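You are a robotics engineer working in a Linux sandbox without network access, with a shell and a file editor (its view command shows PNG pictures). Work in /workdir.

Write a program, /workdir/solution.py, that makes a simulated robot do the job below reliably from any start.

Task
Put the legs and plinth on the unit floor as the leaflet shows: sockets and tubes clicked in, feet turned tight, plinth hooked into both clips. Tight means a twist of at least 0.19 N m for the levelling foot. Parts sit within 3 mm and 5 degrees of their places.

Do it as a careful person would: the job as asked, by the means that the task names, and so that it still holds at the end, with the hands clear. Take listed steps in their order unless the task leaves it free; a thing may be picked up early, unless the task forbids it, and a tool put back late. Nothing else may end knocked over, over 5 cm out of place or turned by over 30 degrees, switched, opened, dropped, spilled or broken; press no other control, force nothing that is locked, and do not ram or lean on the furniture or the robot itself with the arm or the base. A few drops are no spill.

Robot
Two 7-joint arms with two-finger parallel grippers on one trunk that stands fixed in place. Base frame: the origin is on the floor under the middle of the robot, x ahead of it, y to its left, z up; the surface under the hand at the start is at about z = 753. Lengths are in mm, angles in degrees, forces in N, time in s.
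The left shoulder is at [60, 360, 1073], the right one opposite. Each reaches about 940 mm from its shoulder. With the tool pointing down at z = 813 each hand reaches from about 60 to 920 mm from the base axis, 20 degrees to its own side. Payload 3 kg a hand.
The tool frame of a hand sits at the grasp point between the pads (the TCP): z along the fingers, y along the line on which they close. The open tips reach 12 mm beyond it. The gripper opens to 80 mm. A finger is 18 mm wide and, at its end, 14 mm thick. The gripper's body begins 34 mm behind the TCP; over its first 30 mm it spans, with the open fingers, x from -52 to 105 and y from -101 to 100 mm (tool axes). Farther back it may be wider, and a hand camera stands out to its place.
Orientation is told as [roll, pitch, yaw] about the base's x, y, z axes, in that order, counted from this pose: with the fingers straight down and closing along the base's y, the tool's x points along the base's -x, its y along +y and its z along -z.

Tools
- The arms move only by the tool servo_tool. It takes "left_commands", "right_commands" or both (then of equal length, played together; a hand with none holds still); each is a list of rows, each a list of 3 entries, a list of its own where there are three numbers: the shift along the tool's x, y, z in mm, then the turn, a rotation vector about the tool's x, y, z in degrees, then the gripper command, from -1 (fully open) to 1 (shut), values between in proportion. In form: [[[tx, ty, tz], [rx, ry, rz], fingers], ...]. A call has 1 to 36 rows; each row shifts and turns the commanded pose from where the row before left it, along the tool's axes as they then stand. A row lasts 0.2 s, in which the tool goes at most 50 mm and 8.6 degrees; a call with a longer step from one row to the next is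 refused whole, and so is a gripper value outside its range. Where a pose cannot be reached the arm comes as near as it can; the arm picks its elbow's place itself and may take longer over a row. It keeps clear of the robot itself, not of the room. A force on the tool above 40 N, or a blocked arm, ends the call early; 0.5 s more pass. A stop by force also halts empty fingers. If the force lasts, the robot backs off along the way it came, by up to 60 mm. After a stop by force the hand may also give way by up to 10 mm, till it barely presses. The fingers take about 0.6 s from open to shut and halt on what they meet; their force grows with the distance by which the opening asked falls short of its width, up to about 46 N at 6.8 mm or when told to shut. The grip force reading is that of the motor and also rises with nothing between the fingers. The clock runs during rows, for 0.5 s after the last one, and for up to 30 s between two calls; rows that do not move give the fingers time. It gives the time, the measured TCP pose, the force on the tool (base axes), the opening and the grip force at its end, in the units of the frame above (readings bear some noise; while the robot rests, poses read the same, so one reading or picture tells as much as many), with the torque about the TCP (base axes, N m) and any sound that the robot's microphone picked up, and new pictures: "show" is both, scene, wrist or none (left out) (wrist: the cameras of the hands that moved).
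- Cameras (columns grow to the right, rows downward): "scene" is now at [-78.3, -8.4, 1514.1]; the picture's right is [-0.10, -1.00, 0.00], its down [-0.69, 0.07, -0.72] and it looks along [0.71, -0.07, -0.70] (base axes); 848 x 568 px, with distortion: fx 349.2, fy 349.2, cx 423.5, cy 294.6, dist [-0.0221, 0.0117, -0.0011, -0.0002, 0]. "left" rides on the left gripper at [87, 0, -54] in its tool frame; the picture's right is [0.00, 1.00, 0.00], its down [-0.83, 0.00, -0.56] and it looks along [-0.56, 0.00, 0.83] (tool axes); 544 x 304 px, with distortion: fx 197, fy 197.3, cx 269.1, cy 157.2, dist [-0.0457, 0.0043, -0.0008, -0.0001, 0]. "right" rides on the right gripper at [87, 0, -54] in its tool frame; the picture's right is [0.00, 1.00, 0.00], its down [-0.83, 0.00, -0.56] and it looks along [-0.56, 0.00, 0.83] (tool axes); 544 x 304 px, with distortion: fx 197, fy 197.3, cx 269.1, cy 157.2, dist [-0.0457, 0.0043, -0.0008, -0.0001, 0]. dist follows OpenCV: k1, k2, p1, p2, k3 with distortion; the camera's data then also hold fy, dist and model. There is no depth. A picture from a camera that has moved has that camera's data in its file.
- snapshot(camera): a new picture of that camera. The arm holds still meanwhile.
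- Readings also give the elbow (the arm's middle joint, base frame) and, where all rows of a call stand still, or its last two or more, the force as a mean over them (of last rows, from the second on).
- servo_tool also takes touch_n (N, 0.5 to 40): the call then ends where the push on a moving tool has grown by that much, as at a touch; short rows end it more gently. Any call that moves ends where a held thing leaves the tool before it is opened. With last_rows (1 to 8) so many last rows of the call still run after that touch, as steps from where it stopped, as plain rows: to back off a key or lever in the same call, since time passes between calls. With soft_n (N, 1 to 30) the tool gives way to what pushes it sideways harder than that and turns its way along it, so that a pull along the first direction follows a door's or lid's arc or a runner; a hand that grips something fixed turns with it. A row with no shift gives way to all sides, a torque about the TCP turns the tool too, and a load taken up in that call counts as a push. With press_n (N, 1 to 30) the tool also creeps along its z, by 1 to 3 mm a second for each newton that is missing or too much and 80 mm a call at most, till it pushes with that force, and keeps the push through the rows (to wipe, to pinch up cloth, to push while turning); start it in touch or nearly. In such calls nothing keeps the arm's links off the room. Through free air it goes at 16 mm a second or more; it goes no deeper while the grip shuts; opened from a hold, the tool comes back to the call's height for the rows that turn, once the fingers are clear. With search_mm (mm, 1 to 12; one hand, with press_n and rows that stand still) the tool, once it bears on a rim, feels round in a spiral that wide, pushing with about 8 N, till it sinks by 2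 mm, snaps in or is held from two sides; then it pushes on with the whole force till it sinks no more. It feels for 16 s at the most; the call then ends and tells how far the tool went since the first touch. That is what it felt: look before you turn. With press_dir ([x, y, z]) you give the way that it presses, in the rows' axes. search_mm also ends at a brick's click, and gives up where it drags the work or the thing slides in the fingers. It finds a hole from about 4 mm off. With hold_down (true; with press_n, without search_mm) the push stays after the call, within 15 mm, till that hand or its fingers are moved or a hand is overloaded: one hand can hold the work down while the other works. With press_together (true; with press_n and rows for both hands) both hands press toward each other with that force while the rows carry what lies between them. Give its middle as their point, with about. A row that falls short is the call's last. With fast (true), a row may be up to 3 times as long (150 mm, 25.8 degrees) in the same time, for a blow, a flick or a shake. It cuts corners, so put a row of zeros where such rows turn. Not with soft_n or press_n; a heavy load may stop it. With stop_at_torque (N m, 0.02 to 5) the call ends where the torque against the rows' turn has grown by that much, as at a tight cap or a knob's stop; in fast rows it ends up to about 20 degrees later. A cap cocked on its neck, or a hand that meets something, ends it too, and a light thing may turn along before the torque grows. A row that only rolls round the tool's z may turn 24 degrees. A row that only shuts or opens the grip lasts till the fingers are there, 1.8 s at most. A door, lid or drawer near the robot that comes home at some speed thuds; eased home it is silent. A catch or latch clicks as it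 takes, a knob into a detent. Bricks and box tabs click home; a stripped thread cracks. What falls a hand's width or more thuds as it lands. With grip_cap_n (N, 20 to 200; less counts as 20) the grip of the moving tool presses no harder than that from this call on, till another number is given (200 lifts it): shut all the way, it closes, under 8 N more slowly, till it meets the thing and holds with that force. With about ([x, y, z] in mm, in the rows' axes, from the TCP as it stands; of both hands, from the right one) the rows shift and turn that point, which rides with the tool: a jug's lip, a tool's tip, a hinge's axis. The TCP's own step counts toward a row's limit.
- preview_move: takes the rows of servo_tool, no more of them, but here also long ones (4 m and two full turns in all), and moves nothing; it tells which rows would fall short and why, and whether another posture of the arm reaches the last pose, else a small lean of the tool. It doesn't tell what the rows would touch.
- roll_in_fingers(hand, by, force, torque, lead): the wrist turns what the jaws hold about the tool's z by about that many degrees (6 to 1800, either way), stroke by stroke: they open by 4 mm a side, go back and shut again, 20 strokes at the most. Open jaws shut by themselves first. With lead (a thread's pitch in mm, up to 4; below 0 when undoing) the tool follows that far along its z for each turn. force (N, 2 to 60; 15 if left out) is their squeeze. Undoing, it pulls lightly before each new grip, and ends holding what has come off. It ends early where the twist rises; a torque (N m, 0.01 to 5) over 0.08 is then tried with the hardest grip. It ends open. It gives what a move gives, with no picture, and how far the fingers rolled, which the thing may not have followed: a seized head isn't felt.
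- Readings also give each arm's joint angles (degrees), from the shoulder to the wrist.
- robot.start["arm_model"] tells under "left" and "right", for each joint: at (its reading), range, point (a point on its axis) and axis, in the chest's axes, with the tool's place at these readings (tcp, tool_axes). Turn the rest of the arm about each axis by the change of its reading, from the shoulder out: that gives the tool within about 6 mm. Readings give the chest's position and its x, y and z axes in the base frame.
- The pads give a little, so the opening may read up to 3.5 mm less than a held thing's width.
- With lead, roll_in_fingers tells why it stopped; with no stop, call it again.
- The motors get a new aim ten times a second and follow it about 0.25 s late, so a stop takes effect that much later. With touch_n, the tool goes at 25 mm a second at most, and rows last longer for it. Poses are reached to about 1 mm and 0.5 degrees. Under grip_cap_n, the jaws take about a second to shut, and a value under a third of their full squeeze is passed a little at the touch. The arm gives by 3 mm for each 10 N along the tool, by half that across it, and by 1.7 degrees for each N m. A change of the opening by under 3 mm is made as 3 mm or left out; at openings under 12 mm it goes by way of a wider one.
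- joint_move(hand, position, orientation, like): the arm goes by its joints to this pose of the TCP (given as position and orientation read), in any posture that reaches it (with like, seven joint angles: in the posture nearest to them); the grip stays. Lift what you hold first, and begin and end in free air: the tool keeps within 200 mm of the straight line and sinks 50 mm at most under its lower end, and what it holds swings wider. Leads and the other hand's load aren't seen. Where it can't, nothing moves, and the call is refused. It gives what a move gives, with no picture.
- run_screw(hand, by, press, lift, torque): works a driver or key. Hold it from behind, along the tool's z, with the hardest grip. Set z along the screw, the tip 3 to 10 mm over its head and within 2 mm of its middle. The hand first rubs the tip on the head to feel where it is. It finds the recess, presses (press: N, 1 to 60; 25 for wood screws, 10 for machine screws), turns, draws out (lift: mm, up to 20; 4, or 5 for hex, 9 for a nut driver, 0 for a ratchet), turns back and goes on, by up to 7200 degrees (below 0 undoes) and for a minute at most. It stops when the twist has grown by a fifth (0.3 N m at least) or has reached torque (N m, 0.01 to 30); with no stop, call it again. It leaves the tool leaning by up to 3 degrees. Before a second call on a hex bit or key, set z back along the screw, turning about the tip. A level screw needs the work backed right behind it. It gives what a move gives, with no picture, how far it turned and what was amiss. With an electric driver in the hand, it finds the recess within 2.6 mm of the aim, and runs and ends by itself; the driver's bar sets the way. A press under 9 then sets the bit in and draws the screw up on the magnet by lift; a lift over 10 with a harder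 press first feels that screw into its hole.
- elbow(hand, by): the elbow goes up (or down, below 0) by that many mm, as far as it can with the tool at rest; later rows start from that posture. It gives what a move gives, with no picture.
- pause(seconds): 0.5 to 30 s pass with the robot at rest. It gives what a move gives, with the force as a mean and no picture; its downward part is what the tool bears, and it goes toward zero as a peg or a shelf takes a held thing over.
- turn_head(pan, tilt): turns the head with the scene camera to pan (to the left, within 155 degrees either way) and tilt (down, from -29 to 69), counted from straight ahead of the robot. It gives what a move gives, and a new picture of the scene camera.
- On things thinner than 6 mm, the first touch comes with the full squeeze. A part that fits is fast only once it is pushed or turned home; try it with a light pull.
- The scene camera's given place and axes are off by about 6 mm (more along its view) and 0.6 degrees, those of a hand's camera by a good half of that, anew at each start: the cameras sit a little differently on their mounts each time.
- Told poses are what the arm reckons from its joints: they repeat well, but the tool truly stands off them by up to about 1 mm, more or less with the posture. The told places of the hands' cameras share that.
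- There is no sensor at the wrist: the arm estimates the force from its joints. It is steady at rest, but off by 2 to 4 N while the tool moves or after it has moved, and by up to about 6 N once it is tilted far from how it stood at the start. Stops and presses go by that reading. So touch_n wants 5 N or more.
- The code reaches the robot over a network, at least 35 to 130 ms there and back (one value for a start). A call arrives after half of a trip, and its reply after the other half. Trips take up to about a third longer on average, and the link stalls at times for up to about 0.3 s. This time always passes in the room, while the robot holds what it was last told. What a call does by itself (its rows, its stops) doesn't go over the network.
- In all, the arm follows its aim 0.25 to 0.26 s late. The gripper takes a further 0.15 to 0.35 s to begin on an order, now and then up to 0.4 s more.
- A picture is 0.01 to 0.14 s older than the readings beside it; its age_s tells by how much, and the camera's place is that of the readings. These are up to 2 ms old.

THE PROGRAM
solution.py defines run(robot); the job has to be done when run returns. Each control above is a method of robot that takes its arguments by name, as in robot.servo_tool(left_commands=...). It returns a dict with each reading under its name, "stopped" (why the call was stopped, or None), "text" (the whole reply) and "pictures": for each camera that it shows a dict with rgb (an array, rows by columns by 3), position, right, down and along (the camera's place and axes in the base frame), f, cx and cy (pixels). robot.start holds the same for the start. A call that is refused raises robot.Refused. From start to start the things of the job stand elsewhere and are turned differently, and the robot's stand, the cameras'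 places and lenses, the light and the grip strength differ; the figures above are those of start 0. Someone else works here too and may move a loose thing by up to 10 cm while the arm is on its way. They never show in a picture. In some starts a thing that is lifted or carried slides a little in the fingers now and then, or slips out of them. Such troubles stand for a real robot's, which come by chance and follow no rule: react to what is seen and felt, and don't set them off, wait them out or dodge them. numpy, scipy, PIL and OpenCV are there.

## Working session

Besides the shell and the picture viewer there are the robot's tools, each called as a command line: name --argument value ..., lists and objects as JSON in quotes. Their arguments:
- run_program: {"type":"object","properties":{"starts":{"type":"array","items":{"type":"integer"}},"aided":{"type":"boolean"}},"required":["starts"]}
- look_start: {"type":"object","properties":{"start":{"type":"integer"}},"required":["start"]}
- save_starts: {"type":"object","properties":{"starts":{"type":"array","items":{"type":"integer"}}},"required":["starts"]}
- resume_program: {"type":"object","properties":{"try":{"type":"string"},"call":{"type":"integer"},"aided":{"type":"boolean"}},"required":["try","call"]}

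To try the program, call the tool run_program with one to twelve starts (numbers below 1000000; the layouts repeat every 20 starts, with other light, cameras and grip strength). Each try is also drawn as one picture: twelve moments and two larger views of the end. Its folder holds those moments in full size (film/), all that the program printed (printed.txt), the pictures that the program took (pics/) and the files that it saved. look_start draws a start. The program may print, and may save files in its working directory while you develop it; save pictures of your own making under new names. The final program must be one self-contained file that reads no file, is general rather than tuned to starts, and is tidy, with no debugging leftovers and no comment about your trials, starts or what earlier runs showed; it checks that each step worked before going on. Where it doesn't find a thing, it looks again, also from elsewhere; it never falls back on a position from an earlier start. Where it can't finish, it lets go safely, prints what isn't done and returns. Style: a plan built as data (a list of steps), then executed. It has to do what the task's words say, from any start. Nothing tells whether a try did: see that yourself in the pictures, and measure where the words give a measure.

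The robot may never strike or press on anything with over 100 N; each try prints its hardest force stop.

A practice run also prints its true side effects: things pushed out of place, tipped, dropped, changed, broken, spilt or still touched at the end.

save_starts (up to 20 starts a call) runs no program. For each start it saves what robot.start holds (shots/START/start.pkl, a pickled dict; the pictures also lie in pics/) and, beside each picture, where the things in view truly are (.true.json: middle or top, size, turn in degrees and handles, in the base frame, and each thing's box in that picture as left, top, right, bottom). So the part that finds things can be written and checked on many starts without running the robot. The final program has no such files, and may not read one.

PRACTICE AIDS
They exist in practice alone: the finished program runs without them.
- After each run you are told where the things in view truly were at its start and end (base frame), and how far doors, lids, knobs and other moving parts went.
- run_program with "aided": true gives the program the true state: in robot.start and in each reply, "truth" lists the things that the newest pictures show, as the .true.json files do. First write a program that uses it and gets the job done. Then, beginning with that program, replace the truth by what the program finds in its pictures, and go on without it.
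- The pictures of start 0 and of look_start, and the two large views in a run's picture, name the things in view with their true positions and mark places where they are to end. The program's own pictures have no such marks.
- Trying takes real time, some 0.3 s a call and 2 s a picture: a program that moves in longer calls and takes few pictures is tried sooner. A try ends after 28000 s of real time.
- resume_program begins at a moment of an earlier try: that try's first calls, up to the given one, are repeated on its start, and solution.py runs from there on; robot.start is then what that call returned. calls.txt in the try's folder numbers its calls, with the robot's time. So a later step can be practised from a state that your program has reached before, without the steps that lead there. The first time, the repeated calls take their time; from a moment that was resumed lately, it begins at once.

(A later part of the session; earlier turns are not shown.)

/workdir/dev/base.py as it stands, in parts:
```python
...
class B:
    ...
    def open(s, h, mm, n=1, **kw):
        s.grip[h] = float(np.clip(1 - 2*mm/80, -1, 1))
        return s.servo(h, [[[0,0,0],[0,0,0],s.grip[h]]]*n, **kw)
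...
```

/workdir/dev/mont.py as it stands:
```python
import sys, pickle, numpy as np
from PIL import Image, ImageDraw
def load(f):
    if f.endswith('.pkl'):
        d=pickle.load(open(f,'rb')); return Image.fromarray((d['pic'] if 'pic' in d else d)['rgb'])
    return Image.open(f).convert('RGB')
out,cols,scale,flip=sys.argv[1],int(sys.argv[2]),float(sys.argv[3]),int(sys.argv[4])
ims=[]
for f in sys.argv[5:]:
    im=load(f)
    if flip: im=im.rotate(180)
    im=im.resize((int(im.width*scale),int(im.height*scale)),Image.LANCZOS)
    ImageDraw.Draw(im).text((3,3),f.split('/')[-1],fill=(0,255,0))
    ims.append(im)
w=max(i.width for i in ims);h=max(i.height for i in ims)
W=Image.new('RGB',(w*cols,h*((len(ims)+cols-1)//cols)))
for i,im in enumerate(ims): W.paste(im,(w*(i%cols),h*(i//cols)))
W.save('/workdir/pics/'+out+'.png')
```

View /workdir/pics/m1.png

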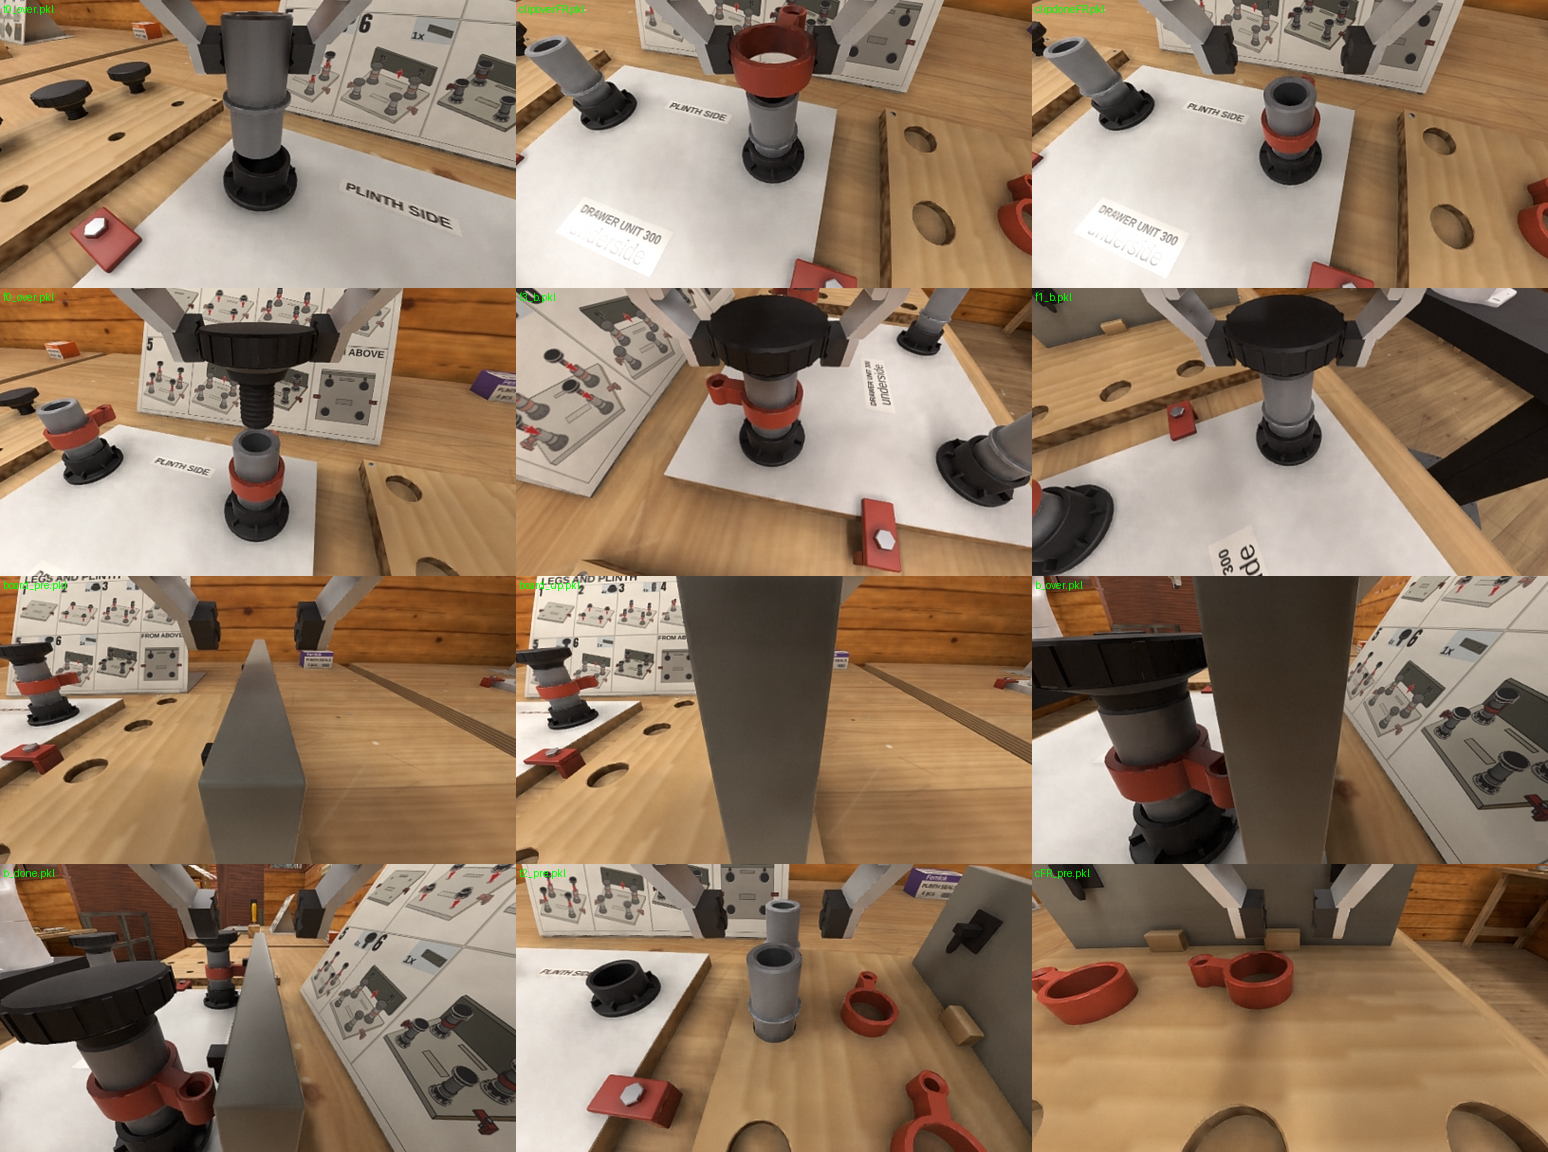

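```bash
cd /workdir; cp -r src src_old; cat > src/10_geometry.py <<'E'
import itertools
from dataclasses import dataclass, field
from functools import cached_property

import cv2
import numpy as np
from scipy.ndimage import gaussian_filter, map_coordinates, maximum_filter, uniform_filter1d
from scipy.optimize import least_squares
from scipy.spatial.transform import Rotation

# ---------------------------------------------------------------------------- geometry
# Lengths are in mm and angles in degrees. A pose is a 4 x 4 matrix.

X, Y, Z = np.eye(3)
inverse = np.linalg.inv


def length(v):
    return np.linalg.norm(v, axis=-1)


def unit(v):
    return v / length(v)[..., None]


def turn(axis, degrees):
    return Rotation.from_rotvec(np.multiply(axis, degrees), degrees=True).as_matrix()


def frame(origin=(0, 0, 0), axes=np.eye(3)):
    pose = np.eye(4)
    pose[:3, :3], pose[:3, 3] = axes, origin
    return pose


def shifted(pose, shift):
    return frame(pose[:3, 3] + shift, pose[:3, :3])


def spun(pose, degrees):
    return pose @ frame(axes=turn(Z, degrees))


def carry(pose, points):
    return np.asarray(points, float) @ pose[:3, :3].T + pose[:3, 3]


def difference(a, b):
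    """The shift and the rotation vector that take pose a to pose b, in the axes of a."""
    step = inverse(a) @ b
    return step[:3, 3], Rotation.from_matrix(step[:3, :3]).as_rotvec(degrees=True)


def axes_along(z, x_hint):
    z = unit(z)
    x = unit(x_hint - z * (x_hint @ z))
    return np.column_stack([x, np.cross(z, x), z])


def heading(v):
    return float(np.degrees(np.arctan2(v[1], v[0])))


def wrap(degrees):
    return (degrees + 180) % 360 - 180


def angle_between(a, b):
    return float(np.degrees(np.arccos(np.clip(unit(a) @ unit(b), -1, 1))))


def grid(*ticks):
    return np.stack(np.meshgrid(*ticks, indexing="ij"), axis=-1).astype(float)


def circle(radius, z=0.0, count=32):
    angles = np.linspace(0, 2 * np.pi, count, endpoint=False)
    return np.column_stack([radius * np.cos(angles), radius * np.sin(angles), np.full(count, z)])


def spaced(low, high, step):
    return np.linspace(low, high, int(np.ceil(abs(high - low) / step)) + 1)


@dataclass
class Box:
    low: tuple
    high: tuple

    @cached_property
    def corners(self):
        return grid(*zip(self.low, self.high)).reshape(-1, 3)

    def surface(self, step):
        points = grid(*(spaced(a, b, step) for a, b in zip(self.low, self.high))).reshape(-1, 3)
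        return points[(np.isclose(points, self.low) | np.isclose(points, self.high)).any(axis=1)]

    def distance(self, points):
        out = np.maximum(self.low - points, points - self.high)
        return length(np.maximum(out, 0)) + np.minimum(out.max(axis=-1), 0)


@dataclass
class Drum:
    """A cylinder along z; with a bore it is a pipe, with a low radius a cone."""
    radius: float
    low: float
    high: float
    centre: tuple = (0, 0, 0)
    bore: float = -np.inf
    low_radius: float = 0.0

    @cached_property
    def corners(self):
        return np.vstack([circle(self.low_radius or self.radius, self.low),
                          circle(self.radius, self.high)]) + self.centre

    def surface(self, step):
        count = max(6, int(2 * np.pi * self.radius / step))
        return np.vstack([circle(self.radius, z, count) for z in spaced(self.low, self.high, step)]) + self.centre

    def distance(self, points):
        points = points - self.centre
        r, z = length(points[..., :2]), points[..., 2]
        side, end = np.maximum(r - self.radius, self.bore - r), np.maximum(self.low - z, z - self.high)
        return np.hypot(np.maximum(side, 0), np.maximum(end, 0)) + np.minimum(np.maximum(side, end), 0)


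@dataclass(eq=False)
class Shape:
    name: str
    colour: str
    solids: list
    round: bool = False                         # looks the same at any turn about its z
    tilts: tuple = (0,)                         # the tilts at which it comes to rest on a flat top
    grips: list = field(default_factory=list)

    @cached_property
    def corners(self):
        return np.vstack([solid.corners for solid in self.solids])

    @cached_property
    def middle(self):
        return (self.corners.min(axis=0) + self.corners.max(axis=0)) / 2

    @cached_property
    def size(self):
        return float(length(self.corners - self.middle).max())

    @cached_property
    def surface(self):
        return np.vstack([solid.surface(max(12.0, self.size / 8)) for solid in self.solids])

    def resting(self, spot, tilt=0, yaw=0):
        """The pose in which it lies on a flat top with its middle over the spot."""
        axes = turn(Z, yaw) @ turn(Y, tilt)
        return frame((*(spot - axes @ self.middle)[:2], spot[2] - (self.corners @ axes[2]).min()), axes)


@dataclass(eq=False)
class Body:
    shape: Shape
    pose: np.ndarray

    @property
    def middle(self):
        return carry(self.pose, self.shape.middle)

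    def distance(self, points):
        local = carry(inverse(self.pose), points)
        return np.min([solid.distance(local) for solid in self.shape.solids], axis=0)


def clearance(points, bodies, enough=30.0):
    """The least distance from the points to the bodies, counted up to enough."""
    low, high = points.min(axis=0), points.max(axis=0)
    for body in bodies:
        middle = body.middle
        if length(middle - np.clip(middle, low, high)) < body.shape.size + enough:
            near = points[length(points - middle) < body.shape.size + enough]
            if len(near):
                enough = min(enough, float(body.distance(near).min()))
    return enough

E
cat > src/15_parts.py <<'E'

# ---------------------------------------------------------------------------- the things of the job
# Each part is described as it stands when fitted, with z up and x toward the plinth's side.

FINGERS_DOWN = np.diag([-1.0, 1.0, -1.0])


@dataclass
class Grip:
    """Where a part is held. Its x and z span the plane in which the hand may pitch."""
    point: tuple
    width: float
    opening: float                  # of the fingers on their way in and out
    spins: tuple
    pitches: tuple
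    fits: bool = True               # the part can be put in its place with this grip


ALL_ROUND = tuple(range(0, 360, 15))
SOCKET = Shape("socket", "black", [Drum(7.5, -12, 0), Drum(29, 0, 4), Drum(20.5, 4, 26, bore=16.3)],
               round=True, tilts=(28, 111, 180))
TUBE = Shape("tube", "grey", [Drum(16, 0, 74, bore=10), Drum(19, 33, 36)], round=True, tilts=(0, 86, 95, 180))
FOOT = Shape("foot", "black", [Drum(9, 0, 30), Drum(14, 30, 35), Drum(22, 35, 41, low_radius=14), Drum(27.5, 41, 53)],
             round=True, tilts=(66, 180))
CLIP = Shape("clip", "red", [Drum(20.3, 0, 16, bore=16.5), Box((18, -4.7, 0), (32, 4.7, 16)),
                             Drum(7.5, 0, 16, centre=(38, 0, 0))])
PLINTH = Shape("plinth", "olive", [Box((-8, -149, 0), (8, 149, 98))]
               + [Box((-25, y - 5, 45), (-8, y + 5, 70)) for y in (-98, 98)])
FLOOR = Shape("floor", "white", [Box((-150, -150, -18), (150, 150, 0))])

E
cat > src/30_arm.py <<'E'

# ---------------------------------------------------------------------------- the arms

ROW_MM, CARRY_MM, ROW_DEGREES, ROLL_DEGREES, MAX_ROWS = 45.0, 30.0, 8.0, 23.0, 36
STILL = (np.zeros(3), np.zeros(3))
HAND = np.vstack([Box((-20, -102, -110), (20, 102, -34)).surface(17),       # housing
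                  Box((-52, -16, -83), (-29, 16, -47)).surface(16),         # box on its back
                  Box((80, -16, -80), (111, 16, -50)).surface(16),          # camera
                  Box((33, -5, -92), (80, 5, -68)).surface(16),             # its stalk
                  circle(46, -110, 16), circle(88, -120, 24)])              # flange and handle
PAD, KNUCKLE = Box((-9, 0, -6), (9, 14, 12)), Box((-11, 10, -34), (11, 28, -16))
FINGER = np.vstack([PAD.surface(7), KNUCKLE.surface(11)])


def both_fingers(points, opening):
    one = points + Y * opening / 2
    return [one, one * (1, -1, 1)]


class Trouble(Exception):
    """A step did not go as planned."""


class Arm:
    def __init__(self, cell, name):
        self.cell, self.robot, self.name = cell, cell.robot, name
        self.side = 1 if name == "left" else -1
        start = self.robot.start
        model = start["arm_model"][name]
        point, axis = np.array(model["point"]), np.array(model["axis"])
        self.shoulder = np.array(start["chest position"]) + point[0] @ np.array(start["chest axes"])
        self.span = length(point[3] - point[1]) + length(point[5] - point[3])
        to_tcp = np.array(model["tcp"]) - point[5]
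        self.hand_length, self.wrist_offset = abs(to_tcp @ axis[6]), length(np.cross(to_tcp, axis[6]))
        self.twist_range = np.sort(-self.side * np.array(model["range"][6]))
        self.aim = self.pose                            # the commanded pose
        self.asked_opening = float(self.read("opening"))
        self.held, self.hold = None, None               # the part in the fingers and its pose in the tool's frame
        self.camera_fix = np.eye(4)

    def read(self, what):
        return np.array(self.cell.reading[f"{self.name}_{what}"], float)

    @property
    def pose(self):
        angles = Rotation.from_euler("xyz", self.read("orientation"), degrees=True)
        return frame(self.read("position"), angles.as_matrix() @ FINGERS_DOWN)

    # -- what the arm can reach

    def wrist(self, pose):
        flange = pose[:3, 3] - self.hand_length * pose[:3, 2]
        toward = self.shoulder - flange
        return flange + self.wrist_offset * unit(toward - pose[:3, 2] * (toward @ pose[:3, 2]))

    def spare_reach(self, pose):
        return float(self.span - length(self.wrist(pose) - self.shoulder))

    def twist(self, pose):
        """The last joint's angle: how far the tool is turned about its z from camera-toward-shoulder."""
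        toward = (self.shoulder - pose[:3, 3]) @ pose[:3, :3]
        middle = self.twist_range.mean()
        return middle + wrap(-heading(toward) - middle)

    def spare_twist(self, pose):
        twist = self.twist(pose)
        return min(twist - self.twist_range[0], self.twist_range[1] - twist)

    def posed(self, position, direction=-Z, twist=0.0):
        position = np.asarray(position, float)
        return spun(frame(position, axes_along(direction, self.shoulder - position)), twist)

    def viewing(self, target, distance, lean, twist):
        """The pose from which the camera has the target in the clear part of its picture."""
        outward = unit((target - self.shoulder) * (1, 1, 0))
        axes = self.posed(target, turn(np.cross(outward, Z), lean) @ -Z, twist)[:3, :3]
        return frame(target - axes @ (np.array([87, 0, -54]) + distance * turn(Y, -24) @ Z), axes)

    def points(self, pose, opening=None):
        """The hand and its wrist as points in the base frame."""
        opening = float(self.read("opening")) if opening is None else opening
        return np.vstack([carry(pose, np.vstack([HAND, *both_fingers(FINGER, opening)])),
                          self.wrist(pose) + circle(55, -68, 8)])

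    def swept(self, poses):
        load = [carry(pose @ self.hold, self.held.shape.surface) for pose in poses] if self.held else []
        return np.vstack([self.points(pose) for pose in poses] + load)

    # -- moving

    def send(self, steps, **options):
        """Plays steps of (shift, turn) with the grip as it is asked now."""
        fingers = float(np.clip(1 - self.asked_opening / 40, -1, 1))
        rows = [[shift.tolist(), rotation.tolist(), fingers] for shift, rotation in steps]
        reply = self.cell.reading = self.robot.servo_tool(**{self.name + "_commands": rows}, **options)
        for shift, rotation in steps:
            self.aim = self.aim @ frame(shift, turn(rotation, 1))
        if reply["stopped"] or "press_n" in options:
            self.aim = self.pose
        if self.held:
            self.held.pose = self.pose @ self.hold
            if self.read("opening") < 2:
                part, self.held = self.held, None
                raise Trouble(f"the {part.shape.name} slipped out of the {self.name} hand")
        return reply

    def set_opening(self, opening):
        if opening != self.asked_opening:
            self.asked_opening = opening
            self.send([STILL])

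    def steps_through(self, poses, row_mm):
        here, steps = self.aim, []
        for goal in poses:
            shift, rotation = difference(here, goal)
            roll_only = length(shift) < 1e-6 and length(rotation[:2]) < 1e-6
            count = int(np.ceil(max(length(shift) / row_mm, 0.1,
                                    length(rotation) / (ROLL_DEGREES if roll_only else ROW_DEGREES))))
            steps += [(shift @ turn(rotation, k / count) / count, rotation / count) for k in range(count)]
            here = goal
        return steps

    def glide(self, *poses, row_mm=None):
        """Straight lines through free air, and a correction where the last pose was missed."""
        for _ in range(3):
            steps = self.steps_through(poses, row_mm or (CARRY_MM if self.held else ROW_MM)) + [STILL]
            for first in range(0, len(steps), MAX_ROWS):
                stopped = self.send(steps[first:first + MAX_ROWS])["stopped"]
                if stopped:
                    raise Trouble(f"the {self.name} arm was stopped on its way: {stopped}")
            miss = max(map(length, difference(self.pose, poses[-1])))
            if miss < 1.0:
                return
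            self.aim, poses = self.pose, poses[-1:]
        if miss > 3:
            raise Trouble(f"the {self.name} arm does not reach its aim")

    def feel(self, goal, force=8):
        """A slow straight move that ends at a touch. Tells whether there was one."""
        return bool(self.send(self.steps_through([goal], 5.0) + [STILL], touch_n=force)["stopped"])

    def press(self, force, steps=(STILL,) * 3, **options):
        """Pushes straight down, however the hand leans."""
        return self.send(steps, press_n=force, press_dir=(-Z @ self.pose[:3, :3]).tolist(), **options)

    def crossing(self, start, goal, height):
        """Poses from over start to over goal; the last joint turns the way that it has room for."""
        first, last = self.twist(start), self.twist(goal)
        count = 1 + int(max(length((goal - start)[:2, 3]) / (CARRY_MM - 2),
                            max(length(difference(start, goal)[1]), abs(last - first)) / (ROW_DEGREES - 1)))
        poses = []
        for share in np.linspace(0, 1, count + 1):
            mix = (1 - share) * start + share * goal
            pose = self.posed((*mix[:2, 3], height), mix[:3, 2], (1 - share) * first + share * last)
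            inward = unit((self.shoulder - pose[:3, 3]) * (1, 1, 0))
            poses.append(shifted(pose, 1.1 * max(0.0, -self.spare_reach(pose)) * inward))
        return poses

    def travel(self, goal, margin=10.0):
        """Up, across and down to the goal, as low as the things on the bench allow."""
        start, obstacles = self.aim, self.cell.obstacles(self.held)
        lowest = max(start[2, 3], goal[2, 3])
        for height in np.arange(lowest, lowest + 300, 10):
            poses = self.crossing(start, goal, height)
            if clearance(self.swept(poses), obstacles, margin) >= margin:
                rise = poses[:1] if height > start[2, 3] + 1 else []
                return self.glide(*rise, *poses[1:-1], *([poses[-1]] if height > goal[2, 3] + 1 else []), goal)
        raise Trouble(f"there is no free way for the {self.name} arm")

    def park(self):
        rest = self.posed(self.shoulder + (360, self.side * 240, -50))
        if length(self.aim[:3, 3] - rest[:3, 3]) > 30:
            self.travel(rest)

E
cat > dev/trace.py <<'E'

import pickle
def say(*a):
    with open('log.txt','a') as f: print(*[np.round(x,1).tolist() if isinstance(x,(np.ndarray,float,np.floating)) else x for x in a],file=f)
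class Traced:
    """dev proxy: logs every call and keeps every picture"""
    def __init__(s,robot):
        s.r=robot; s.start=robot.start; s.Refused=robot.Refused; s.n=0; s.last=robot.start
        pickle.dump(robot.start,open('start.pkl','wb'))
    def __getattr__(s,name):
        def call(**k):
            l=getattr(s.r,name)(**k); s.n+=1
            if name=='servo_tool':
                h='left' if 'left_commands' in k else 'right'; s.last=l
                extra=[x[:100] for x in l["text"].split('\n') if not x.startswith(('left_','right_','chest','head','time','pictures','stops so')) and 'joints allow' not in x]
                o={a:b for a,b in k.items() if a!='press_dir' and 'commands' not in a}
                say(f"  #{s.n} {l['time']} {h[0]}{len(k[h+'_commands'])} {o or ''} p={l[h+'_position']} o={l[h+'_orientation']} F={l[h+'_contact_force']} Mz={l[h+'_moment'][2]} op={l[h+'_opening']} q467={[l[h+'_joint angles'][i] for i in (3,5,6)]} {extra or ''}".replace(', ',','))
            for cam,p in (l.get('pictures') or {}).items():
                pickle.dump(dict(pic=p,cam=cam,reading={a:b for a,b in s.last.items() if a not in('pictures','arm_model')},truth=l.get('truth')),open(f'v{s.n:04d}_{cam}.pkl','wb')); say(f'  #{s.n} picture {cam}')
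                s.truth=l.get('truth')
            return l
        return call
E
cat > dev/collect.py <<'E'

class Cell:
    def __init__(s, robot):
        s.robot=robot; s.reading=robot.start
        s.arms={n:Arm(s,n) for n in ('left','right')}
        s.b={'bench':Body(Shape('b','',[Box((-3000,-3000,-50),(3000,3000,0))]),frame((0,0,758))),'board':Body(PLINTH,frame((725,-459.5,758),turn(Z,-90)))}
        for i in range(4):
            x=600+85*i
            s.b[f's{i}']=Body(SOCKET,frame((x,202,758))); s.b[f'f{i}']=Body(FOOT,frame((x,292,743))); s.b[f't{i}']=Body(TUBE,frame((x,-300,748)))
    def obstacles(s,*skip): return [b for b in s.b.values() if b not in skip]
def run(robot):
    robot=Traced(robot); c=Cell(robot); rng=np.random.default_rng(int(robot.start['left_position'][0]))
    L,R=c.arms['left'],c.arms['right']; C=np.array([720,-60,758.])
    def look(a,t,*v): a.travel(a.viewing(np.array(t,float),*v)); robot.snapshot(camera=a.name)
    L.park(); R.park(); robot.snapshot(camera='scene')
    for a in (L,R):
        say('CAL',a.name)
        for v in ((270,0,-105),(270,30,-60),(330,0,0),(230,-15,0),(270,30,60),(270,0,105)): look(a,C,*v)
        say('SIDE')
        for v in ((300,10,70),(300,10,0),(300,10,-70)): look(a,C+(0,a.side*320,0),*v)
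        a.park()
    def drop(a,key,z,op,to,speed):
        say('DROP',key); b=c.b[key]; a.set_opening(op)
        G=a.posed(b.pose[:3,3]*(1,1,0)+(0,0,z)); a.travel(shifted(G,(0,0,45))); robot.snapshot(camera=a.name); a.glide(G); a.set_opening(0)
        a.held=b; a.hold=inverse(G)@b.pose
        try:
            a.glide(shifted(G,(0,0,to[2]-z))); robot.snapshot(camera=a.name)
            goal=frame(to,G[:3,:3]); d=unit(goal[:3,3]-a.aim[:3,3]); a.glide(shifted(goal,-d*speed*3)); robot.snapshot(camera=a.name)
            a.held=None; a.asked_opening=80; a.send(a.steps_through([shifted(goal,d*speed)],speed))
        except Trouble as e: say('TROUBLE',e)
        a.held=None; del c.b[key]; a.set_opening(80); a.glide(shifted(a.aim,(0,0,60)))
    drop(L,'s0',783,56,(rng.uniform(620,780),rng.uniform(-120,60),812),30)
    drop(L,'f1',793,72,(rng.uniform(620,780),rng.uniform(-120,60),rng.uniform(850,900)),30)
    L.park()
    drop(R,'t1',809,50,(rng.uniform(620,780),rng.uniform(-180,-60),860),30)
    drop(R,'t0',809,50,(rng.uniform(620,780),rng.uniform(-180,-60),850),15)
    for a in (R,L):
        say('SEARCH')
        for v in ((300,10,70),(300,10,0),(300,10,-70)): look(a,C+(0,a.side*80,0),*v)
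        a.park()
    robot.snapshot(camera='scene'); say([(t['name'],t['centre'],t['tilt']) for t in robot.truth if abs(t['centre'][1]-202)>1 and abs(t['centre'][1]-292)>1 and abs(t['centre'][1]+300)>1 and 'plinth' not in t['name']])
    a=R; 
    rows=[[sh.tolist(),ro.tolist(),-1] for sh,ro in a.steps_through([a.posed((700,-100,900)),a.posed((700,-100,800),unit(np.array([0,1,-1.])),40),a.posed((900,100,800))],1000)][:36]
    r=robot.preview_move(right_commands=rows); say({k:v for k,v in r.items() if k not in('pictures',)})
    robot.turn_head(pan=150,tilt=-25)
E
cat src/10_geometry.py src/15_parts.py src/30_arm.py dev/trace.py dev/collect.py > solution.py; python3 -c "
import solution as s,pickle
class R: start=pickle.load(open('shots/0/start.pkl','rb'))
c=s.Cell(R); a=c.arms['right']; print(a.twist_range,c.arms['left'].twist_range)
import numpy as np
for v in ((270,0,-105),(270,30,-60),(330,0,0),(230,-15,0),(270,30,60),(270,0,105)):
  for a in c.arms.values(): p=a.viewing(np.array([720,-60,758.]),*v); print(p[:3,3].round(),p[:3,2].round(2),round(a.spare_reach(p)),round(a.twist(p)))
"
```

```text
[-209.  119.] [-119.  209.]
[713. -82. 951.] [ 0.  0. -1.] 14 -107
[734. -78. 951.] [ 0.  0. -1.] 71 -107
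[620. -20. 919.] [ 0.42 -0.27 -0.87] 222 -62
[ 631. -122.  919.] [ 0.46  0.21 -0.87] 280 -62
[ 680.  -35. 1005.] [ 0.  0. -1.] 58 0
[ 677.  -80. 1005.] [ 0.  0. -1.] 114 0
[749. -78. 910.] [-0.22  0.14 -0.97] -68 0
[751. -46. 910.] [-0.24 -0.11 -0.97] -11 0
[641.  14. 919.] [ 0.42 -0.27 -0.87] 222 62
[615. -86. 919.] [ 0.46  0.21 -0.87] 280 62
[737. -45. 951.] [ 0.  0. -1.] 14 107
[716. -37. 951.] [ 0.  0. -1.] 71 107
```

```bash
cd /workdir; sed -i 's/(230,-15,0)/(225,0,20)/' dev/collect.py; cat src/10_geometry.py src/15_parts.py src/30_arm.py dev/trace.py dev/collect.py > solution.py
```

```text
(no output)
```

run_program --starts '[7,12,13,15,17,18]' --aided true

```text
start 7: the program crashed; ended at 96 s after 58 calls; force stops 0; side effects: none; picture: runs/013_start7/film.png
truly, at the start (base frame, mm): plinth clip middle [682.0, -389.0, 766.0], turned -98.0 degrees; plinth clip middle [804.0, -376.0, 766.0], turned -87.0 degrees; plinth board middle [725.0, -451.0, 807.0], turned -180.0 degrees; leg socket middle [600.0, 202.0, 765.0], turned -90.0 degrees; leg tube middle [600.0, -300.0, 785.0], turned -90.0 degrees; levelling foot middle [600.0, 292.0, 769.0], turned -90.0 degrees; leg socket middle [685.0, 202.0, 765.0], turned -90.0 degrees; leg tube middle [685.0, -300.0, 785.0], turned -90.0 degrees; levelling foot middle [685.0, 292.0, 769.0], turned -90.0 degrees; leg socket middle [770.0, 202.0, 765.0], turned -90.0 degrees; leg tube middle [770.0, -300.0, 785.0], turned -90.0 degrees; levelling foot middle [770.0, 292.0, 769.0], turned -90.0 degrees; leg socket middle [855.0, 202.0, 765.0], turned -90.0 degrees; leg tube middle [855.0, -300.0, 785.0], turned -90.0 degrees; levelling foot middle [855.0, 292.0, 769.0], turned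 -90.0 degrees
truly, at the end (base frame, mm): plinth clip middle [682.0, -389.0, 766.0], turned -98.0 degrees; plinth clip middle [804.0, -376.0, 766.0], turned -87.0 degrees; plinth board middle [725.0, -451.0, 807.0], turned -180.0 degrees; leg socket middle [740.0, -4.0, 777.0], turned -90.0 degrees; leg tube middle [600.0, -300.0, 785.0], turned -90.0 degrees; leg socket middle [685.0, 202.0, 765.0], turned -90.0 degrees; leg tube middle [685.0, -300.0, 785.0], turned -90.0 degrees; leg socket middle [770.0, 202.0, 765.0], turned -90.0 degrees; leg tube middle [770.0, -300.0, 785.0], turned -90.0 degrees; leg socket middle [855.0, 202.0, 765.0], turned -90.0 degrees; leg tube middle [855.0, -300.0, 785.0], turned -90.0 degrees; leaflet middle [1033.0, -40.0, 873.0], turned -94.0 degrees
Traceback (most recent call last):
  File "solution.py", line 442, in run
    drop(L,'s0',783,56,(rng.uniform(620,780),rng.uniform(-120,60),812),30)
    ~~~~^^^^^^^^^^^^^^^^^^^^^^^^^^^^^^^^^^^^^^^^^^^^^^^^^^^^^^^^^^^^^^^^^^
  File "solution.py", line 441, in drop
    a.held=None; del c.b[key]; a.set_opening(80); a.glide(shifted(a.aim,(0,0,60)))
                                                  ~~~~~~~^^^^^^^^^^^^^^^^^^^^^^^^^
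  File "solution.py", line 350, in glide
    raise Trouble(f"the {self.name} arm does not reach its aim")
<run_path>.Trouble: the left arm does not reach its aim

start 12: the program ran to its end; ended at 186 s after 120 calls; force stops 0; side effects: none; picture: runs/013_start12/film.png
truly, at the start (base frame, mm): plinth clip middle [688.0, -375.0, 766.0], turned -88.0 degrees; plinth clip middle [836.0, -392.0, 766.0], turned -96.0 degrees; plinth board middle [725.0, -451.0, 807.0], turned -180.0 degrees; leg socket middle [600.0, 202.0, 765.0], turned -90.0 degrees; leg tube middle [600.0, -300.0, 785.0], turned -90.0 degrees; levelling foot middle [600.0, 292.0, 769.0], turned -90.0 degrees; leg socket middle [685.0, 202.0, 765.0], turned -90.0 degrees; leg tube middle [685.0, -300.0, 785.0], turned -90.0 degrees; levelling foot middle [685.0, 292.0, 769.0], turned -90.0 degrees; leg socket middle [770.0, 202.0, 765.0], turned -90.0 degrees; leg tube middle [770.0, -300.0, 785.0], turned -90.0 degrees; levelling foot middle [770.0, 292.0, 769.0], turned -90.0 degrees; leg socket middle [855.0, 202.0, 765.0], turned -90.0 degrees; leg tube middle [855.0, -300.0, 785.0], turned -90.0 degrees; levelling foot middle [855.0, 292.0, 769.0], turned -90.0 degrees
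truly, at the end (base frame, mm): plinth clip middle [688.0, -375.0, 766.0], turned -88.0 degrees; plinth clip middle [836.0, -392.0, 766.0], turned -96.0 degrees; plinth board middle [725.0, -451.0, 807.0], turned -180.0 degrees; leg socket middle [635.0, 127.0, 760.0], turned -92.0 degrees; leg tube middle [750.0, -157.0, 777.0], turned 66.0 degrees; levelling foot middle [600.0, 292.0, 769.0], turned -90.0 degrees; leg socket middle [685.0, 202.0, 765.0], turned -90.0 degrees; leg tube middle [657.0, -121.0, 795.0], turned -44.0 degrees; levelling foot middle [752.0, 11.0, 784.0], turned -90.0 degrees; leg socket middle [770.0, 202.0, 765.0], turned -90.0 degrees; leg tube middle [770.0, -300.0, 785.0], turned -90.0 degrees; levelling foot middle [770.0, 292.0, 769.0], turned -90.0 degrees; leg socket middle [855.0, 202.0, 765.0], turned -90.0 degrees; leg tube middle [855.0, -300.0, 785.0], turned -90.0 degrees; levelling foot middle [855.0, 292.0, 769.0], turned -90.0 degrees

start 13: the program ran to its end; ended at 190 s after 113 calls; force stops 0; side effects: none; picture: runs/013_start13/film.png
truly, at the start (base frame, mm): plinth clip middle [648.0, -383.0, 766.0], turned -69.0 degrees; plinth clip middle [818.0, -384.0, 766.0], turned -105.0 degrees; plinth board middle [725.0, -451.0, 807.0], turned -180.0 degrees; leg socket middle [600.0, 202.0, 765.0], turned -90.0 degrees; leg tube middle [600.0, -300.0, 785.0], turned -90.0 degrees; levelling foot middle [600.0, 292.0, 769.0], turned -90.0 degrees; leg socket middle [685.0, 202.0, 765.0], turned -90.0 degrees; leg tube middle [685.0, -300.0, 785.0], turned -90.0 degrees; levelling foot middle [685.0, 292.0, 769.0], turned -90.0 degrees; leg socket middle [770.0, 202.0, 765.0], turned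 -90.0 degrees; leg tube middle [770.0, -300.0, 785.0], turned -90.0 degrees; levelling foot middle [770.0, 292.0, 769.0], turned -90.0 degrees; leg socket middle [855.0, 202.0, 765.0], turned -90.0 degrees; leg tube middle [855.0, -300.0, 785.0], turned -90.0 degrees; levelling foot middle [855.0, 292.0, 769.0], turned -90.0 degrees
truly, at the end (base frame, mm): plinth clip middle [648.0, -383.0, 766.0], turned -69.0 degrees; plinth clip middle [818.0, -384.0, 766.0], turned -105.0 degrees; plinth board middle [725.0, -451.0, 807.0], turned -180.0 degrees; leg socket middle [653.0, -35.0, 778.0], turned -88.0 degrees; leg tube middle [657.0, -126.0, 795.0], turned -89.0 degrees; levelling foot middle [600.0, 292.0, 769.0], turned -90.0 degrees; leg socket middle [685.0, 202.0, 765.0], turned -90.0 degrees; leg tube middle [712.0, -112.0, 777.0], turned -13.0 degrees; levelling foot middle [664.0, 61.0, 784.0], turned -90.0 degrees; leg socket middle [770.0, 202.0, 765.0], turned -90.0 degrees; leg tube middle [770.0, -300.0, 785.0], turned -90.0 degrees; leg socket middle [855.0, 202.0, 765.0], turned -90.0 degrees; leg tube middle [855.0, -300.0, 785.0], turned -90.0 degrees; levelling foot middle [855.0, 292.0, 769.0], turned -90.0 degrees

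start 15: the program ran to its end; ended at 190 s after 119 calls; force stops 0; side effects: none; picture: runs/013_start15/film.png
truly, at the start (base frame, mm): plinth clip middle [631.0, -392.0, 766.0], turned -80.0 degrees; plinth clip middle [771.0, -371.0, 766.0], turned -95.0 degrees; plinth board middle [725.0, -451.0, 807.0], turned -180.0 degrees; leg socket middle [600.0, 202.0, 765.0], turned -90.0 degrees; leg tube middle [600.0, -300.0, 785.0], turned -90.0 degrees; levelling foot middle [600.0, 292.0, 769.0], turned -90.0 degrees; leg socket middle [685.0, 202.0, 765.0], turned -90.0 degrees; leg tube middle [685.0, -300.0, 785.0], turned -90.0 degrees; levelling foot middle [685.0, 292.0, 769.0], turned -90.0 degrees; leg socket middle [770.0, 202.0, 765.0], turned -90.0 degrees; leg tube middle [770.0, -300.0, 785.0], turned -90.0 degrees; levelling foot middle [770.0, 292.0, 769.0], turned -90.0 degrees; leg socket middle [855.0, 202.0, 765.0], turned -90.0 degrees; leg tube middle [855.0, -300.0, 785.0], turned -90.0 degrees; levelling foot middle [855.0, 292.0, 769.0], turned -90.0 degrees
truly, at the end (base frame, mm): plinth clip middle [631.0, -392.0, 766.0], turned -80.0 degrees; plinth clip middle [771.0, -371.0, 766.0], turned -95.0 degrees; plinth board middle [725.0, -451.0, 807.0], turned -180.0 degrees; leg socket middle [614.0, 37.0, 775.0], turned -97.0 degrees; leg tube middle [777.0, -155.0, 777.0], turned -127.0 degrees; levelling foot middle [600.0, 292.0, 769.0], turned -90.0 degrees; leg socket middle [685.0, 202.0, 765.0], turned -90.0 degrees; leg tube middle [691.0, -26.0, 777.0], turned -45.0 degrees; levelling foot middle [654.0, 0.0, 777.0], turned -83.0 degrees; leg socket middle [770.0, 202.0, 765.0], turned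 -90.0 degrees; leg tube middle [770.0, -300.0, 785.0], turned -90.0 degrees; levelling foot middle [770.0, 292.0, 769.0], turned -90.0 degrees; leg socket middle [855.0, 202.0, 765.0], turned -90.0 degrees; leg tube middle [855.0, -300.0, 785.0], turned -90.0 degrees; levelling foot middle [855.0, 292.0, 769.0], turned -90.0 degrees

start 17: the program crashed; ended at 112 s after 69 calls; force stops 0; side effects: none; picture: runs/013_start17/film.png
truly, at the start (base frame, mm): plinth clip middle [678.0, -376.0, 766.0], turned -93.0 degrees; plinth clip middle [804.0, -370.0, 766.0], turned -78.0 degrees; plinth board middle [725.0, -451.0, 807.0], turned -180.0 degrees; leg socket middle [600.0, 202.0, 765.0], turned -90.0 degrees; leg tube middle [600.0, -300.0, 785.0], turned -90.0 degrees; levelling foot middle [600.0, 292.0, 769.0], turned -90.0 degrees; leg socket middle [685.0, 202.0, 765.0], turned -90.0 degrees; leg tube middle [685.0, -300.0, 785.0], turned -90.0 degrees; levelling foot middle [685.0, 292.0, 769.0], turned -90.0 degrees; leg socket middle [770.0, 202.0, 765.0], turned -90.0 degrees; leg tube middle [770.0, -300.0, 785.0], turned -90.0 degrees; levelling foot middle [770.0, 292.0, 769.0], turned -90.0 degrees; leg socket middle [855.0, 202.0, 765.0], turned -90.0 degrees; leg tube middle [855.0, -300.0, 785.0], turned -90.0 degrees; levelling foot middle [855.0, 292.0, 769.0], turned -90.0 degrees
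truly, at the end (base frame, mm): plinth clip middle [678.0, -376.0, 766.0], turned -93.0 degrees; plinth clip middle [804.0, -370.0, 766.0], turned -78.0 degrees; plinth board middle [725.0, -451.0, 807.0], turned -180.0 degrees; leg socket middle [739.0, 6.0, 777.0], turned -90.0 degrees; leg tube middle [600.0, -300.0, 785.0], turned -90.0 degrees; leg socket middle [685.0, 202.0, 765.0], turned -90.0 degrees; leg tube middle [685.0, -300.0, 785.0], turned -90.0 degrees; leg socket middle [770.0, 202.0, 765.0], turned -90.0 degrees; leg tube middle [770.0, -300.0, 785.0], turned -90.0 degrees; leg socket middle [855.0, 202.0, 765.0], turned -90.0 degrees; leg tube middle [855.0, -300.0, 785.0], turned -90.0 degrees; levelling foot middle [855.0, 292.0, 769.0], turned -90.0 degrees; leaflet middle [1062.0, -103.0, 873.0], turned -93.0 degrees
Traceback (most recent call last):
  File "solution.py", line 442, in run
    drop(L,'s0',783,56,(rng.uniform(620,780),rng.uniform(-120,60),812),30)
    ~~~~^^^^^^^^^^^^^^^^^^^^^^^^^^^^^^^^^^^^^^^^^^^^^^^^^^^^^^^^^^^^^^^^^^
  File "solution.py", line 441, in drop
    a.held=None; del c.b[key]; a.set_opening(80); a.glide(shifted(a.aim,(0,0,60)))
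                                                  ~~~~~~~^^^^^^^^^^^^^^^^^^^^^^^^^
  File "solution.py", line 350, in glide
    raise Trouble(f"the {self.name} arm does not reach its aim")
<run_path>.Trouble: the left arm does not reach its aim

start 18: the program crashed; ended at 101 s after 60 calls; force stops 0; side effects: none; picture: runs/013_start18/film.png
truly, at the start (base frame, mm): plinth clip middle [620.0, -373.0, 766.0], turned -114.0 degrees; plinth clip middle [746.0, -368.0, 766.0], turned -103.0 degrees; plinth board middle [725.0, -451.0, 807.0], turned -180.0 degrees; leg socket middle [600.0, 202.0, 765.0], turned -90.0 degrees; leg tube middle [600.0, -300.0, 785.0], turned -90.0 degrees; levelling foot middle [600.0, 292.0, 769.0], turned -90.0 degrees; leg socket middle [685.0, 202.0, 765.0], turned -90.0 degrees; leg tube middle [685.0, -300.0, 785.0], turned -90.0 degrees; levelling foot middle [685.0, 292.0, 769.0], turned -90.0 degrees; leg socket middle [770.0, 202.0, 765.0], turned -90.0 degrees; leg tube middle [770.0, -300.0, 785.0], turned -90.0 degrees; levelling foot middle [770.0, 292.0, 769.0], turned -90.0 degrees; leg socket middle [855.0, 202.0, 765.0], turned -90.0 degrees; leg tube middle [855.0, -300.0, 785.0], turned -90.0 degrees; levelling foot middle [855.0, 292.0, 769.0], turned -90.0 degrees
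truly, at the end (base frame, mm): plinth clip middle [620.0, -373.0, 766.0], turned -114.0 degrees; plinth clip middle [746.0, -368.0, 766.0], turned -103.0 degrees; plinth board middle [725.0, -451.0, 807.0], turned -180.0 degrees; leg socket middle [728.0, 37.0, 777.0], turned -90.0 degrees; leg tube middle [600.0, -300.0, 785.0], turned -90.0 degrees; leg socket middle [685.0, 202.0, 765.0], turned -90.0 degrees; leg tube middle [685.0, -300.0, 785.0], turned -90.0 degrees; leg socket middle [770.0, 202.0, 765.0], turned -90.0 degrees; leg tube middle [770.0, -300.0, 785.0], turned -90.0 degrees; levelling foot middle [770.0, 292.0, 769.0], turned -90.0 degrees; leg socket middle [855.0, 202.0, 765.0], turned -90.0 degrees; leg tube middle [855.0, -300.0, 785.0], turned -90.0 degrees; levelling foot middle [855.0, 292.0, 769.0], turned -90.0 degrees; leaflet middle [1017.0, -174.0, 873.0], turned -86.0 degrees
Traceback (most recent call last):
  File "solution.py", line 442, in run
    drop(L,'s0',783,56,(rng.uniform(620,780),rng.uniform(-120,60),812),30)
    ~~~~^^^^^^^^^^^^^^^^^^^^^^^^^^^^^^^^^^^^^^^^^^^^^^^^^^^^^^^^^^^^^^^^^^
  File "solution.py", line 441, in drop
    a.held=None; del c.b[key]; a.set_opening(80); a.glide(shifted(a.aim,(0,0,60)))
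                                                  ~~~~~~~^^^^^^^^^^^^^^^^^^^^^^^^^
  File "solution.py", line 350, in glide
    raise Trouble(f"the {self.name} arm does not reach its aim")
<run_path>.Trouble: the left arm does not reach its aim
```

```bash
cd /workdir; for s in 12 13 15; do tail -3 runs/013_start$s/log.txt | head -1 | cut -c1-400; grep -c TROUBLE runs/013_start$s/log.txt; done; tail -2 runs/013_start12/log.txt | cut -c1-1500; sed -n 1,30p runs/013_start12/log.txt | cut -c1-150; grep -A14 "DROP s0" runs/013_start12/log.txt | cut -c1-170; cd runs/013_start12; python3 ../../dev/mont.py m1 3 0.95 1 $(ls v*_left.pkl | head -9 | sed -n '1p;2p;4p;7p;8p;9p') $(ls v*_right.pkl | sed -n '7p;8p;9p') $(ls v*_left.pkl | tail -3)
```

```text
[('leg socket', [635.0, 127.0, 760.0], 29), ('leg tube', [750.0, -157.0, 777.0], 85), ('leg tube', [657.0, -121.0, 795.0], 0), ('levelling foot', [752.0, 11.0, 784.0], 0)]
0
[('leg socket', [653.0, -35.0, 778.0], 29), ('leg tube', [657.0, -126.0, 795.0], 0), ('leg tube', [712.0, -112.0, 777.0], 85), ('levelling foot', [664.0, 61.0, 784.0], 0)]
0
[('leg socket', [614.0, 37.0, 775.0], 19), ('leg tube', [777.0, -155.0, 777.0], 85), ('leg tube', [691.0, -26.0, 777.0], 85), ('levelling foot', [654.0, 0.0, 777.0], 66)]
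0
{'stopped': None, 'text': 'right hand would fall short: row 23, 24, 25, 26, 27, 28 (row 23: the arm is stretched; short by 24.0 mm and 7.0 degrees; no clear posture reaches the last pose from here)', 'right hand would fall short': 'row 23, 24, 25, 26, 27, 28 (row 23: the arm is stretched; short by 24.0 mm and 7.0 degrees; no clear posture reaches the last pose from here)', 'truth': [{'name': 'plinth clip', 'centre': [688.0, -375.0, 766.0], 'size': [41.0, 66.0, 16.0], 'yaw': -88.0, 'tilt': 0, 'foot_top_z': [758.0, 774.0]}, {'name': 'plinth clip', 'centre': [836.0, -392.0, 766.0], 'size': [41.0, 66.0, 16.0], 'yaw': -96.0, 'tilt': 0, 'foot_top_z': [758.0, 774.0]}, {'name': 'plinth board', 'centre': [725.0, -451.0, 807.0], 'size': [298.0, 33.0, 98.0], 'yaw': -180.0, 'tilt': 0, 'foot_top_z': [758.0, 856.0]}, {'name': 'leg socket', 'centre': [635.0, 127.0, 760.0], 'size': [58.0, 58.0, 38.0], 'yaw': -92.0, 'tilt': 29, 'foot_top_z': [725.0, 794.0]}, {'name': 'leg tube', 'centre': [750.0, -157.0, 777.0], 'size': [38.0, 38.0, 74.0], 'yaw': 66.0, 'tilt': 85, 'foot_top_z': [750.0, 804.0]}, {'name': 'levelling foot', 'centre': [600.0, 292.0, 769.0], 'size': [55.0, 55.0, 53.0], 'yaw': -90.0, 'tilt': 0, 'foot_top_z': [743.0, 796.0]}, {'name': 'leg socket', 'centre': [685.0, 202.0, 765.0], 'size': [58.0, 58.0, 38.0], 'yaw': -90.0, 'tilt': 0, 'foot_top_z': [746.0, 784.0]}, {'name': 'leg tube', 'centre': [657.0, -121.0, 795.0], 'size': [38.0, 38.0, 74.0], 'yaw': -44.0, 'tilt': 0, 'foot_top_z':
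  #120 picture scene
  #1 3.2 l13  p=[419.9,600.9,1023.3] o=[0.0,-0.2,33.9] F=[2.1,0.5,2.5] Mz=-0.03 op=80.1 q467=[144.0,52.3,4.5] 
  #2 7.1 r17  p=[419.9,-600.2,1022.8] o=[0.0,-0.1,-33.4] F=[0.7,0.1,-0.1] Mz=-0.06 op=80.1 q467=[144.1,52.4,4.5] 
  #3 picture scene
CAL left
  #4 13.8 l30  p=[713.2,-81.2,950.4] o=[-0.1,-0.1,72.4] F=[1.8,-1.3,1.5] Mz=-0.03 op=80.1 q467=[49.4,74.8,109.8] 
  #5 picture left
  #6 16.4 l10  p=[619.6,-19.0,919.2] o=[-26.6,-14.6,30.9] F=[2.5,0.7,0.9] Mz=-0.11 op=80.1 q467=[118.4,6.6,85.4] 
  #7 picture left
  #8 19.6 l13  p=[679.5,-33.6,1005.0] o=[-0.3,0.0,-32.5] F=[0.0,-2.1,-0.3] Mz=0.08 op=80.1 q467=[72.9,71.4,10.7] 
  #9 20.6 l2  p=[680.6,-35.7,1006.1] o=[0.2,0.2,-32.4] F=[-0.4,-0.3,-0.1] Mz=0.02 op=80.1 q467=[71.6,72.3,10.9] 
  #10 21.6 l2  p=[680.5,-34.4,1005.8] o=[0.2,0.1,-32.4] F=[0.1,-3.1,-0.2] Mz=0.05 op=80.1 q467=[72.1,72.0,10.9] 
  #11 picture left
  #12 23.6 l7  p=[717.6,-55.8,909.7] o=[0.3,-0.3,-52.6] F=[0.6,1.4,1.5] Mz=0.01 op=80.1 q467=[58.7,69.4,-9.6] 
  #13 picture left
  #14 26.2 l10  p=[641.1,13.9,919.6] o=[27.0,-14.4,-96.1] F=[-0.1,-0.6,0.2] Mz=0.01 op=80.1 q467=[115.3,12.1,-22.2] 
  #15 picture left
  #16 28.9 l10  p=[737.2,-44.2,950.7] o=[0.4,0.0,-137.5] F=[-0.1,-0.2,0.1] Mz=-0.08 op=80.1 q467=[48.4,79.2,-94.6] 
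  #17 picture left
SIDE
  #18 32.7 l15  p=[676.0,300.5,972.1] o=[9.7,-3.6,-79.0] F=[2.0,-0.9,1.7] Mz=0.03 op=80.1 q467=[117.7,39.6,-58.4] 
  #19 picture left
  #20 35.9 l13  p=[648.6,271.4,968.9] o=[0.0,-10.5,-8.7] F=[2.1,-1.3,2.4] Mz=0.16 op=80.1 q467=[123.6,35.7,9.1] 
  #21 picture left
  #22 39.1 l13  p=[666.1,235.1,971.7] o=[-9.7,-3.5,61.5] F=[-0.2,-1.4,0.3] Mz=0.08 op=80.1 q467=[118.3,37.8,81.4] 
  #23 40.1 l2  p=[666.1,235.5,973.7] o=[-9.4,-3.4,61.8] F=[0.6,-1.2,0.2] Mz=0.09 op=80.1 q467=[118.0,38.5,81.6] 
  #24 41.0 l2  p=[665.3,234.3,971.9] o=[-9.4,-3.4,61.8] F=[0.9,-1.4,-0.1] Mz=0.07 op=80.1 q467=[118.2,38.2,81.8] 
  #25 picture left
  #26 45.5 l19  p=[421.0,601.0,1022.9] o=[0.0,0.1,33.6] F=[1.3,0.1,0.1] Mz=0.06 op=80.1 q467=[143.7,52.5,-1.1] 
  #27 46.4 l2  p=[420.4,600.3,1022.9] o=[0.1,0.1,33.6] F=[1.4,0.4,-0.1] Mz=0.07 op=80.1 q467=[143.8,52.4,-1.0] 
CAL right
DROP s0
  #51 84.2 l1  p=[420.3,600.1,1023.1] o=[0.1,0.1,33.6] F=[1.0,-0.3,1.7] Mz=-0.01 op=56.1 q467=[143.8,52.5,-1.0] 
  #52 89.2 l22  p=[599.5,201.6,827.5] o=[0.1,-0.1,-16.5] F=[1.1,-0.7,1.5] Mz=0.01 op=56.1 q467=[124.0,31.8,13.0] 
  #53 picture left
  #54 90.2 l2  p=[600.0,202.0,782.6] o=[0.1,-0.1,-16.4] F=[0.5,-0.6,1.1] Mz=0.01 op=56.1 q467=[122.5,27.4,15.3] 
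  #55 91.7 l1  p=[600.1,201.8,782.7] o=[0.1,-0.2,-16.5] F=[0.2,-1.1,1.2] Mz=0.02 op=40.2 q467=[122.5,27.3,15.3] 
  #56 92.6 l2  p=[600.2,201.6,812.0] o=[0.1,-0.2,-16.5] F=[0.1,-0.5,0.6] Mz=-0.01 op=40.2 q467=[123.5,30.2,13.7] 
  #57 picture left
  #58 94.0 l4  p=[622.3,128.9,812.2] o=[0.1,-0.2,-16.5] F=[0.3,1.0,-1.6] Mz=0.0 op=40.2 q467=[113.5,35.0,19.3] 
  #59 picture left
  #60 95.8 l5  p=[657.9,13.8,811.8] o=[0.1,-0.1,-16.4] F=[0.1,1.2,-0.5] Mz=-0.03 op=80.1 q467=[91.9,45.3,26.0] 
  #61 96.9 l3  p=[657.4,13.8,872.0] o=[0.1,-0.2,-16.5] F=[1.7,0.8,-1.5] Mz=0.05 op=80.1 q467=[92.9,50.2,24.7] 
DROP f1
  #62 97.9 l1  p=[657.5,13.8,872.0] o=[0.1,-0.2,-16.5] F=[1.6,0.8,-1.6] Mz=0.04 op=72.0 q467=[92.9,50.2,24.7] 
  #63 100.8 l12  p=[685.4,291.6,837.9] o=[0.1,0.0,-6.3] F=[1.1,-1.2,1.3] Mz=0.04 op=72.0 q467=[109.1,39.3,10.3] 
```

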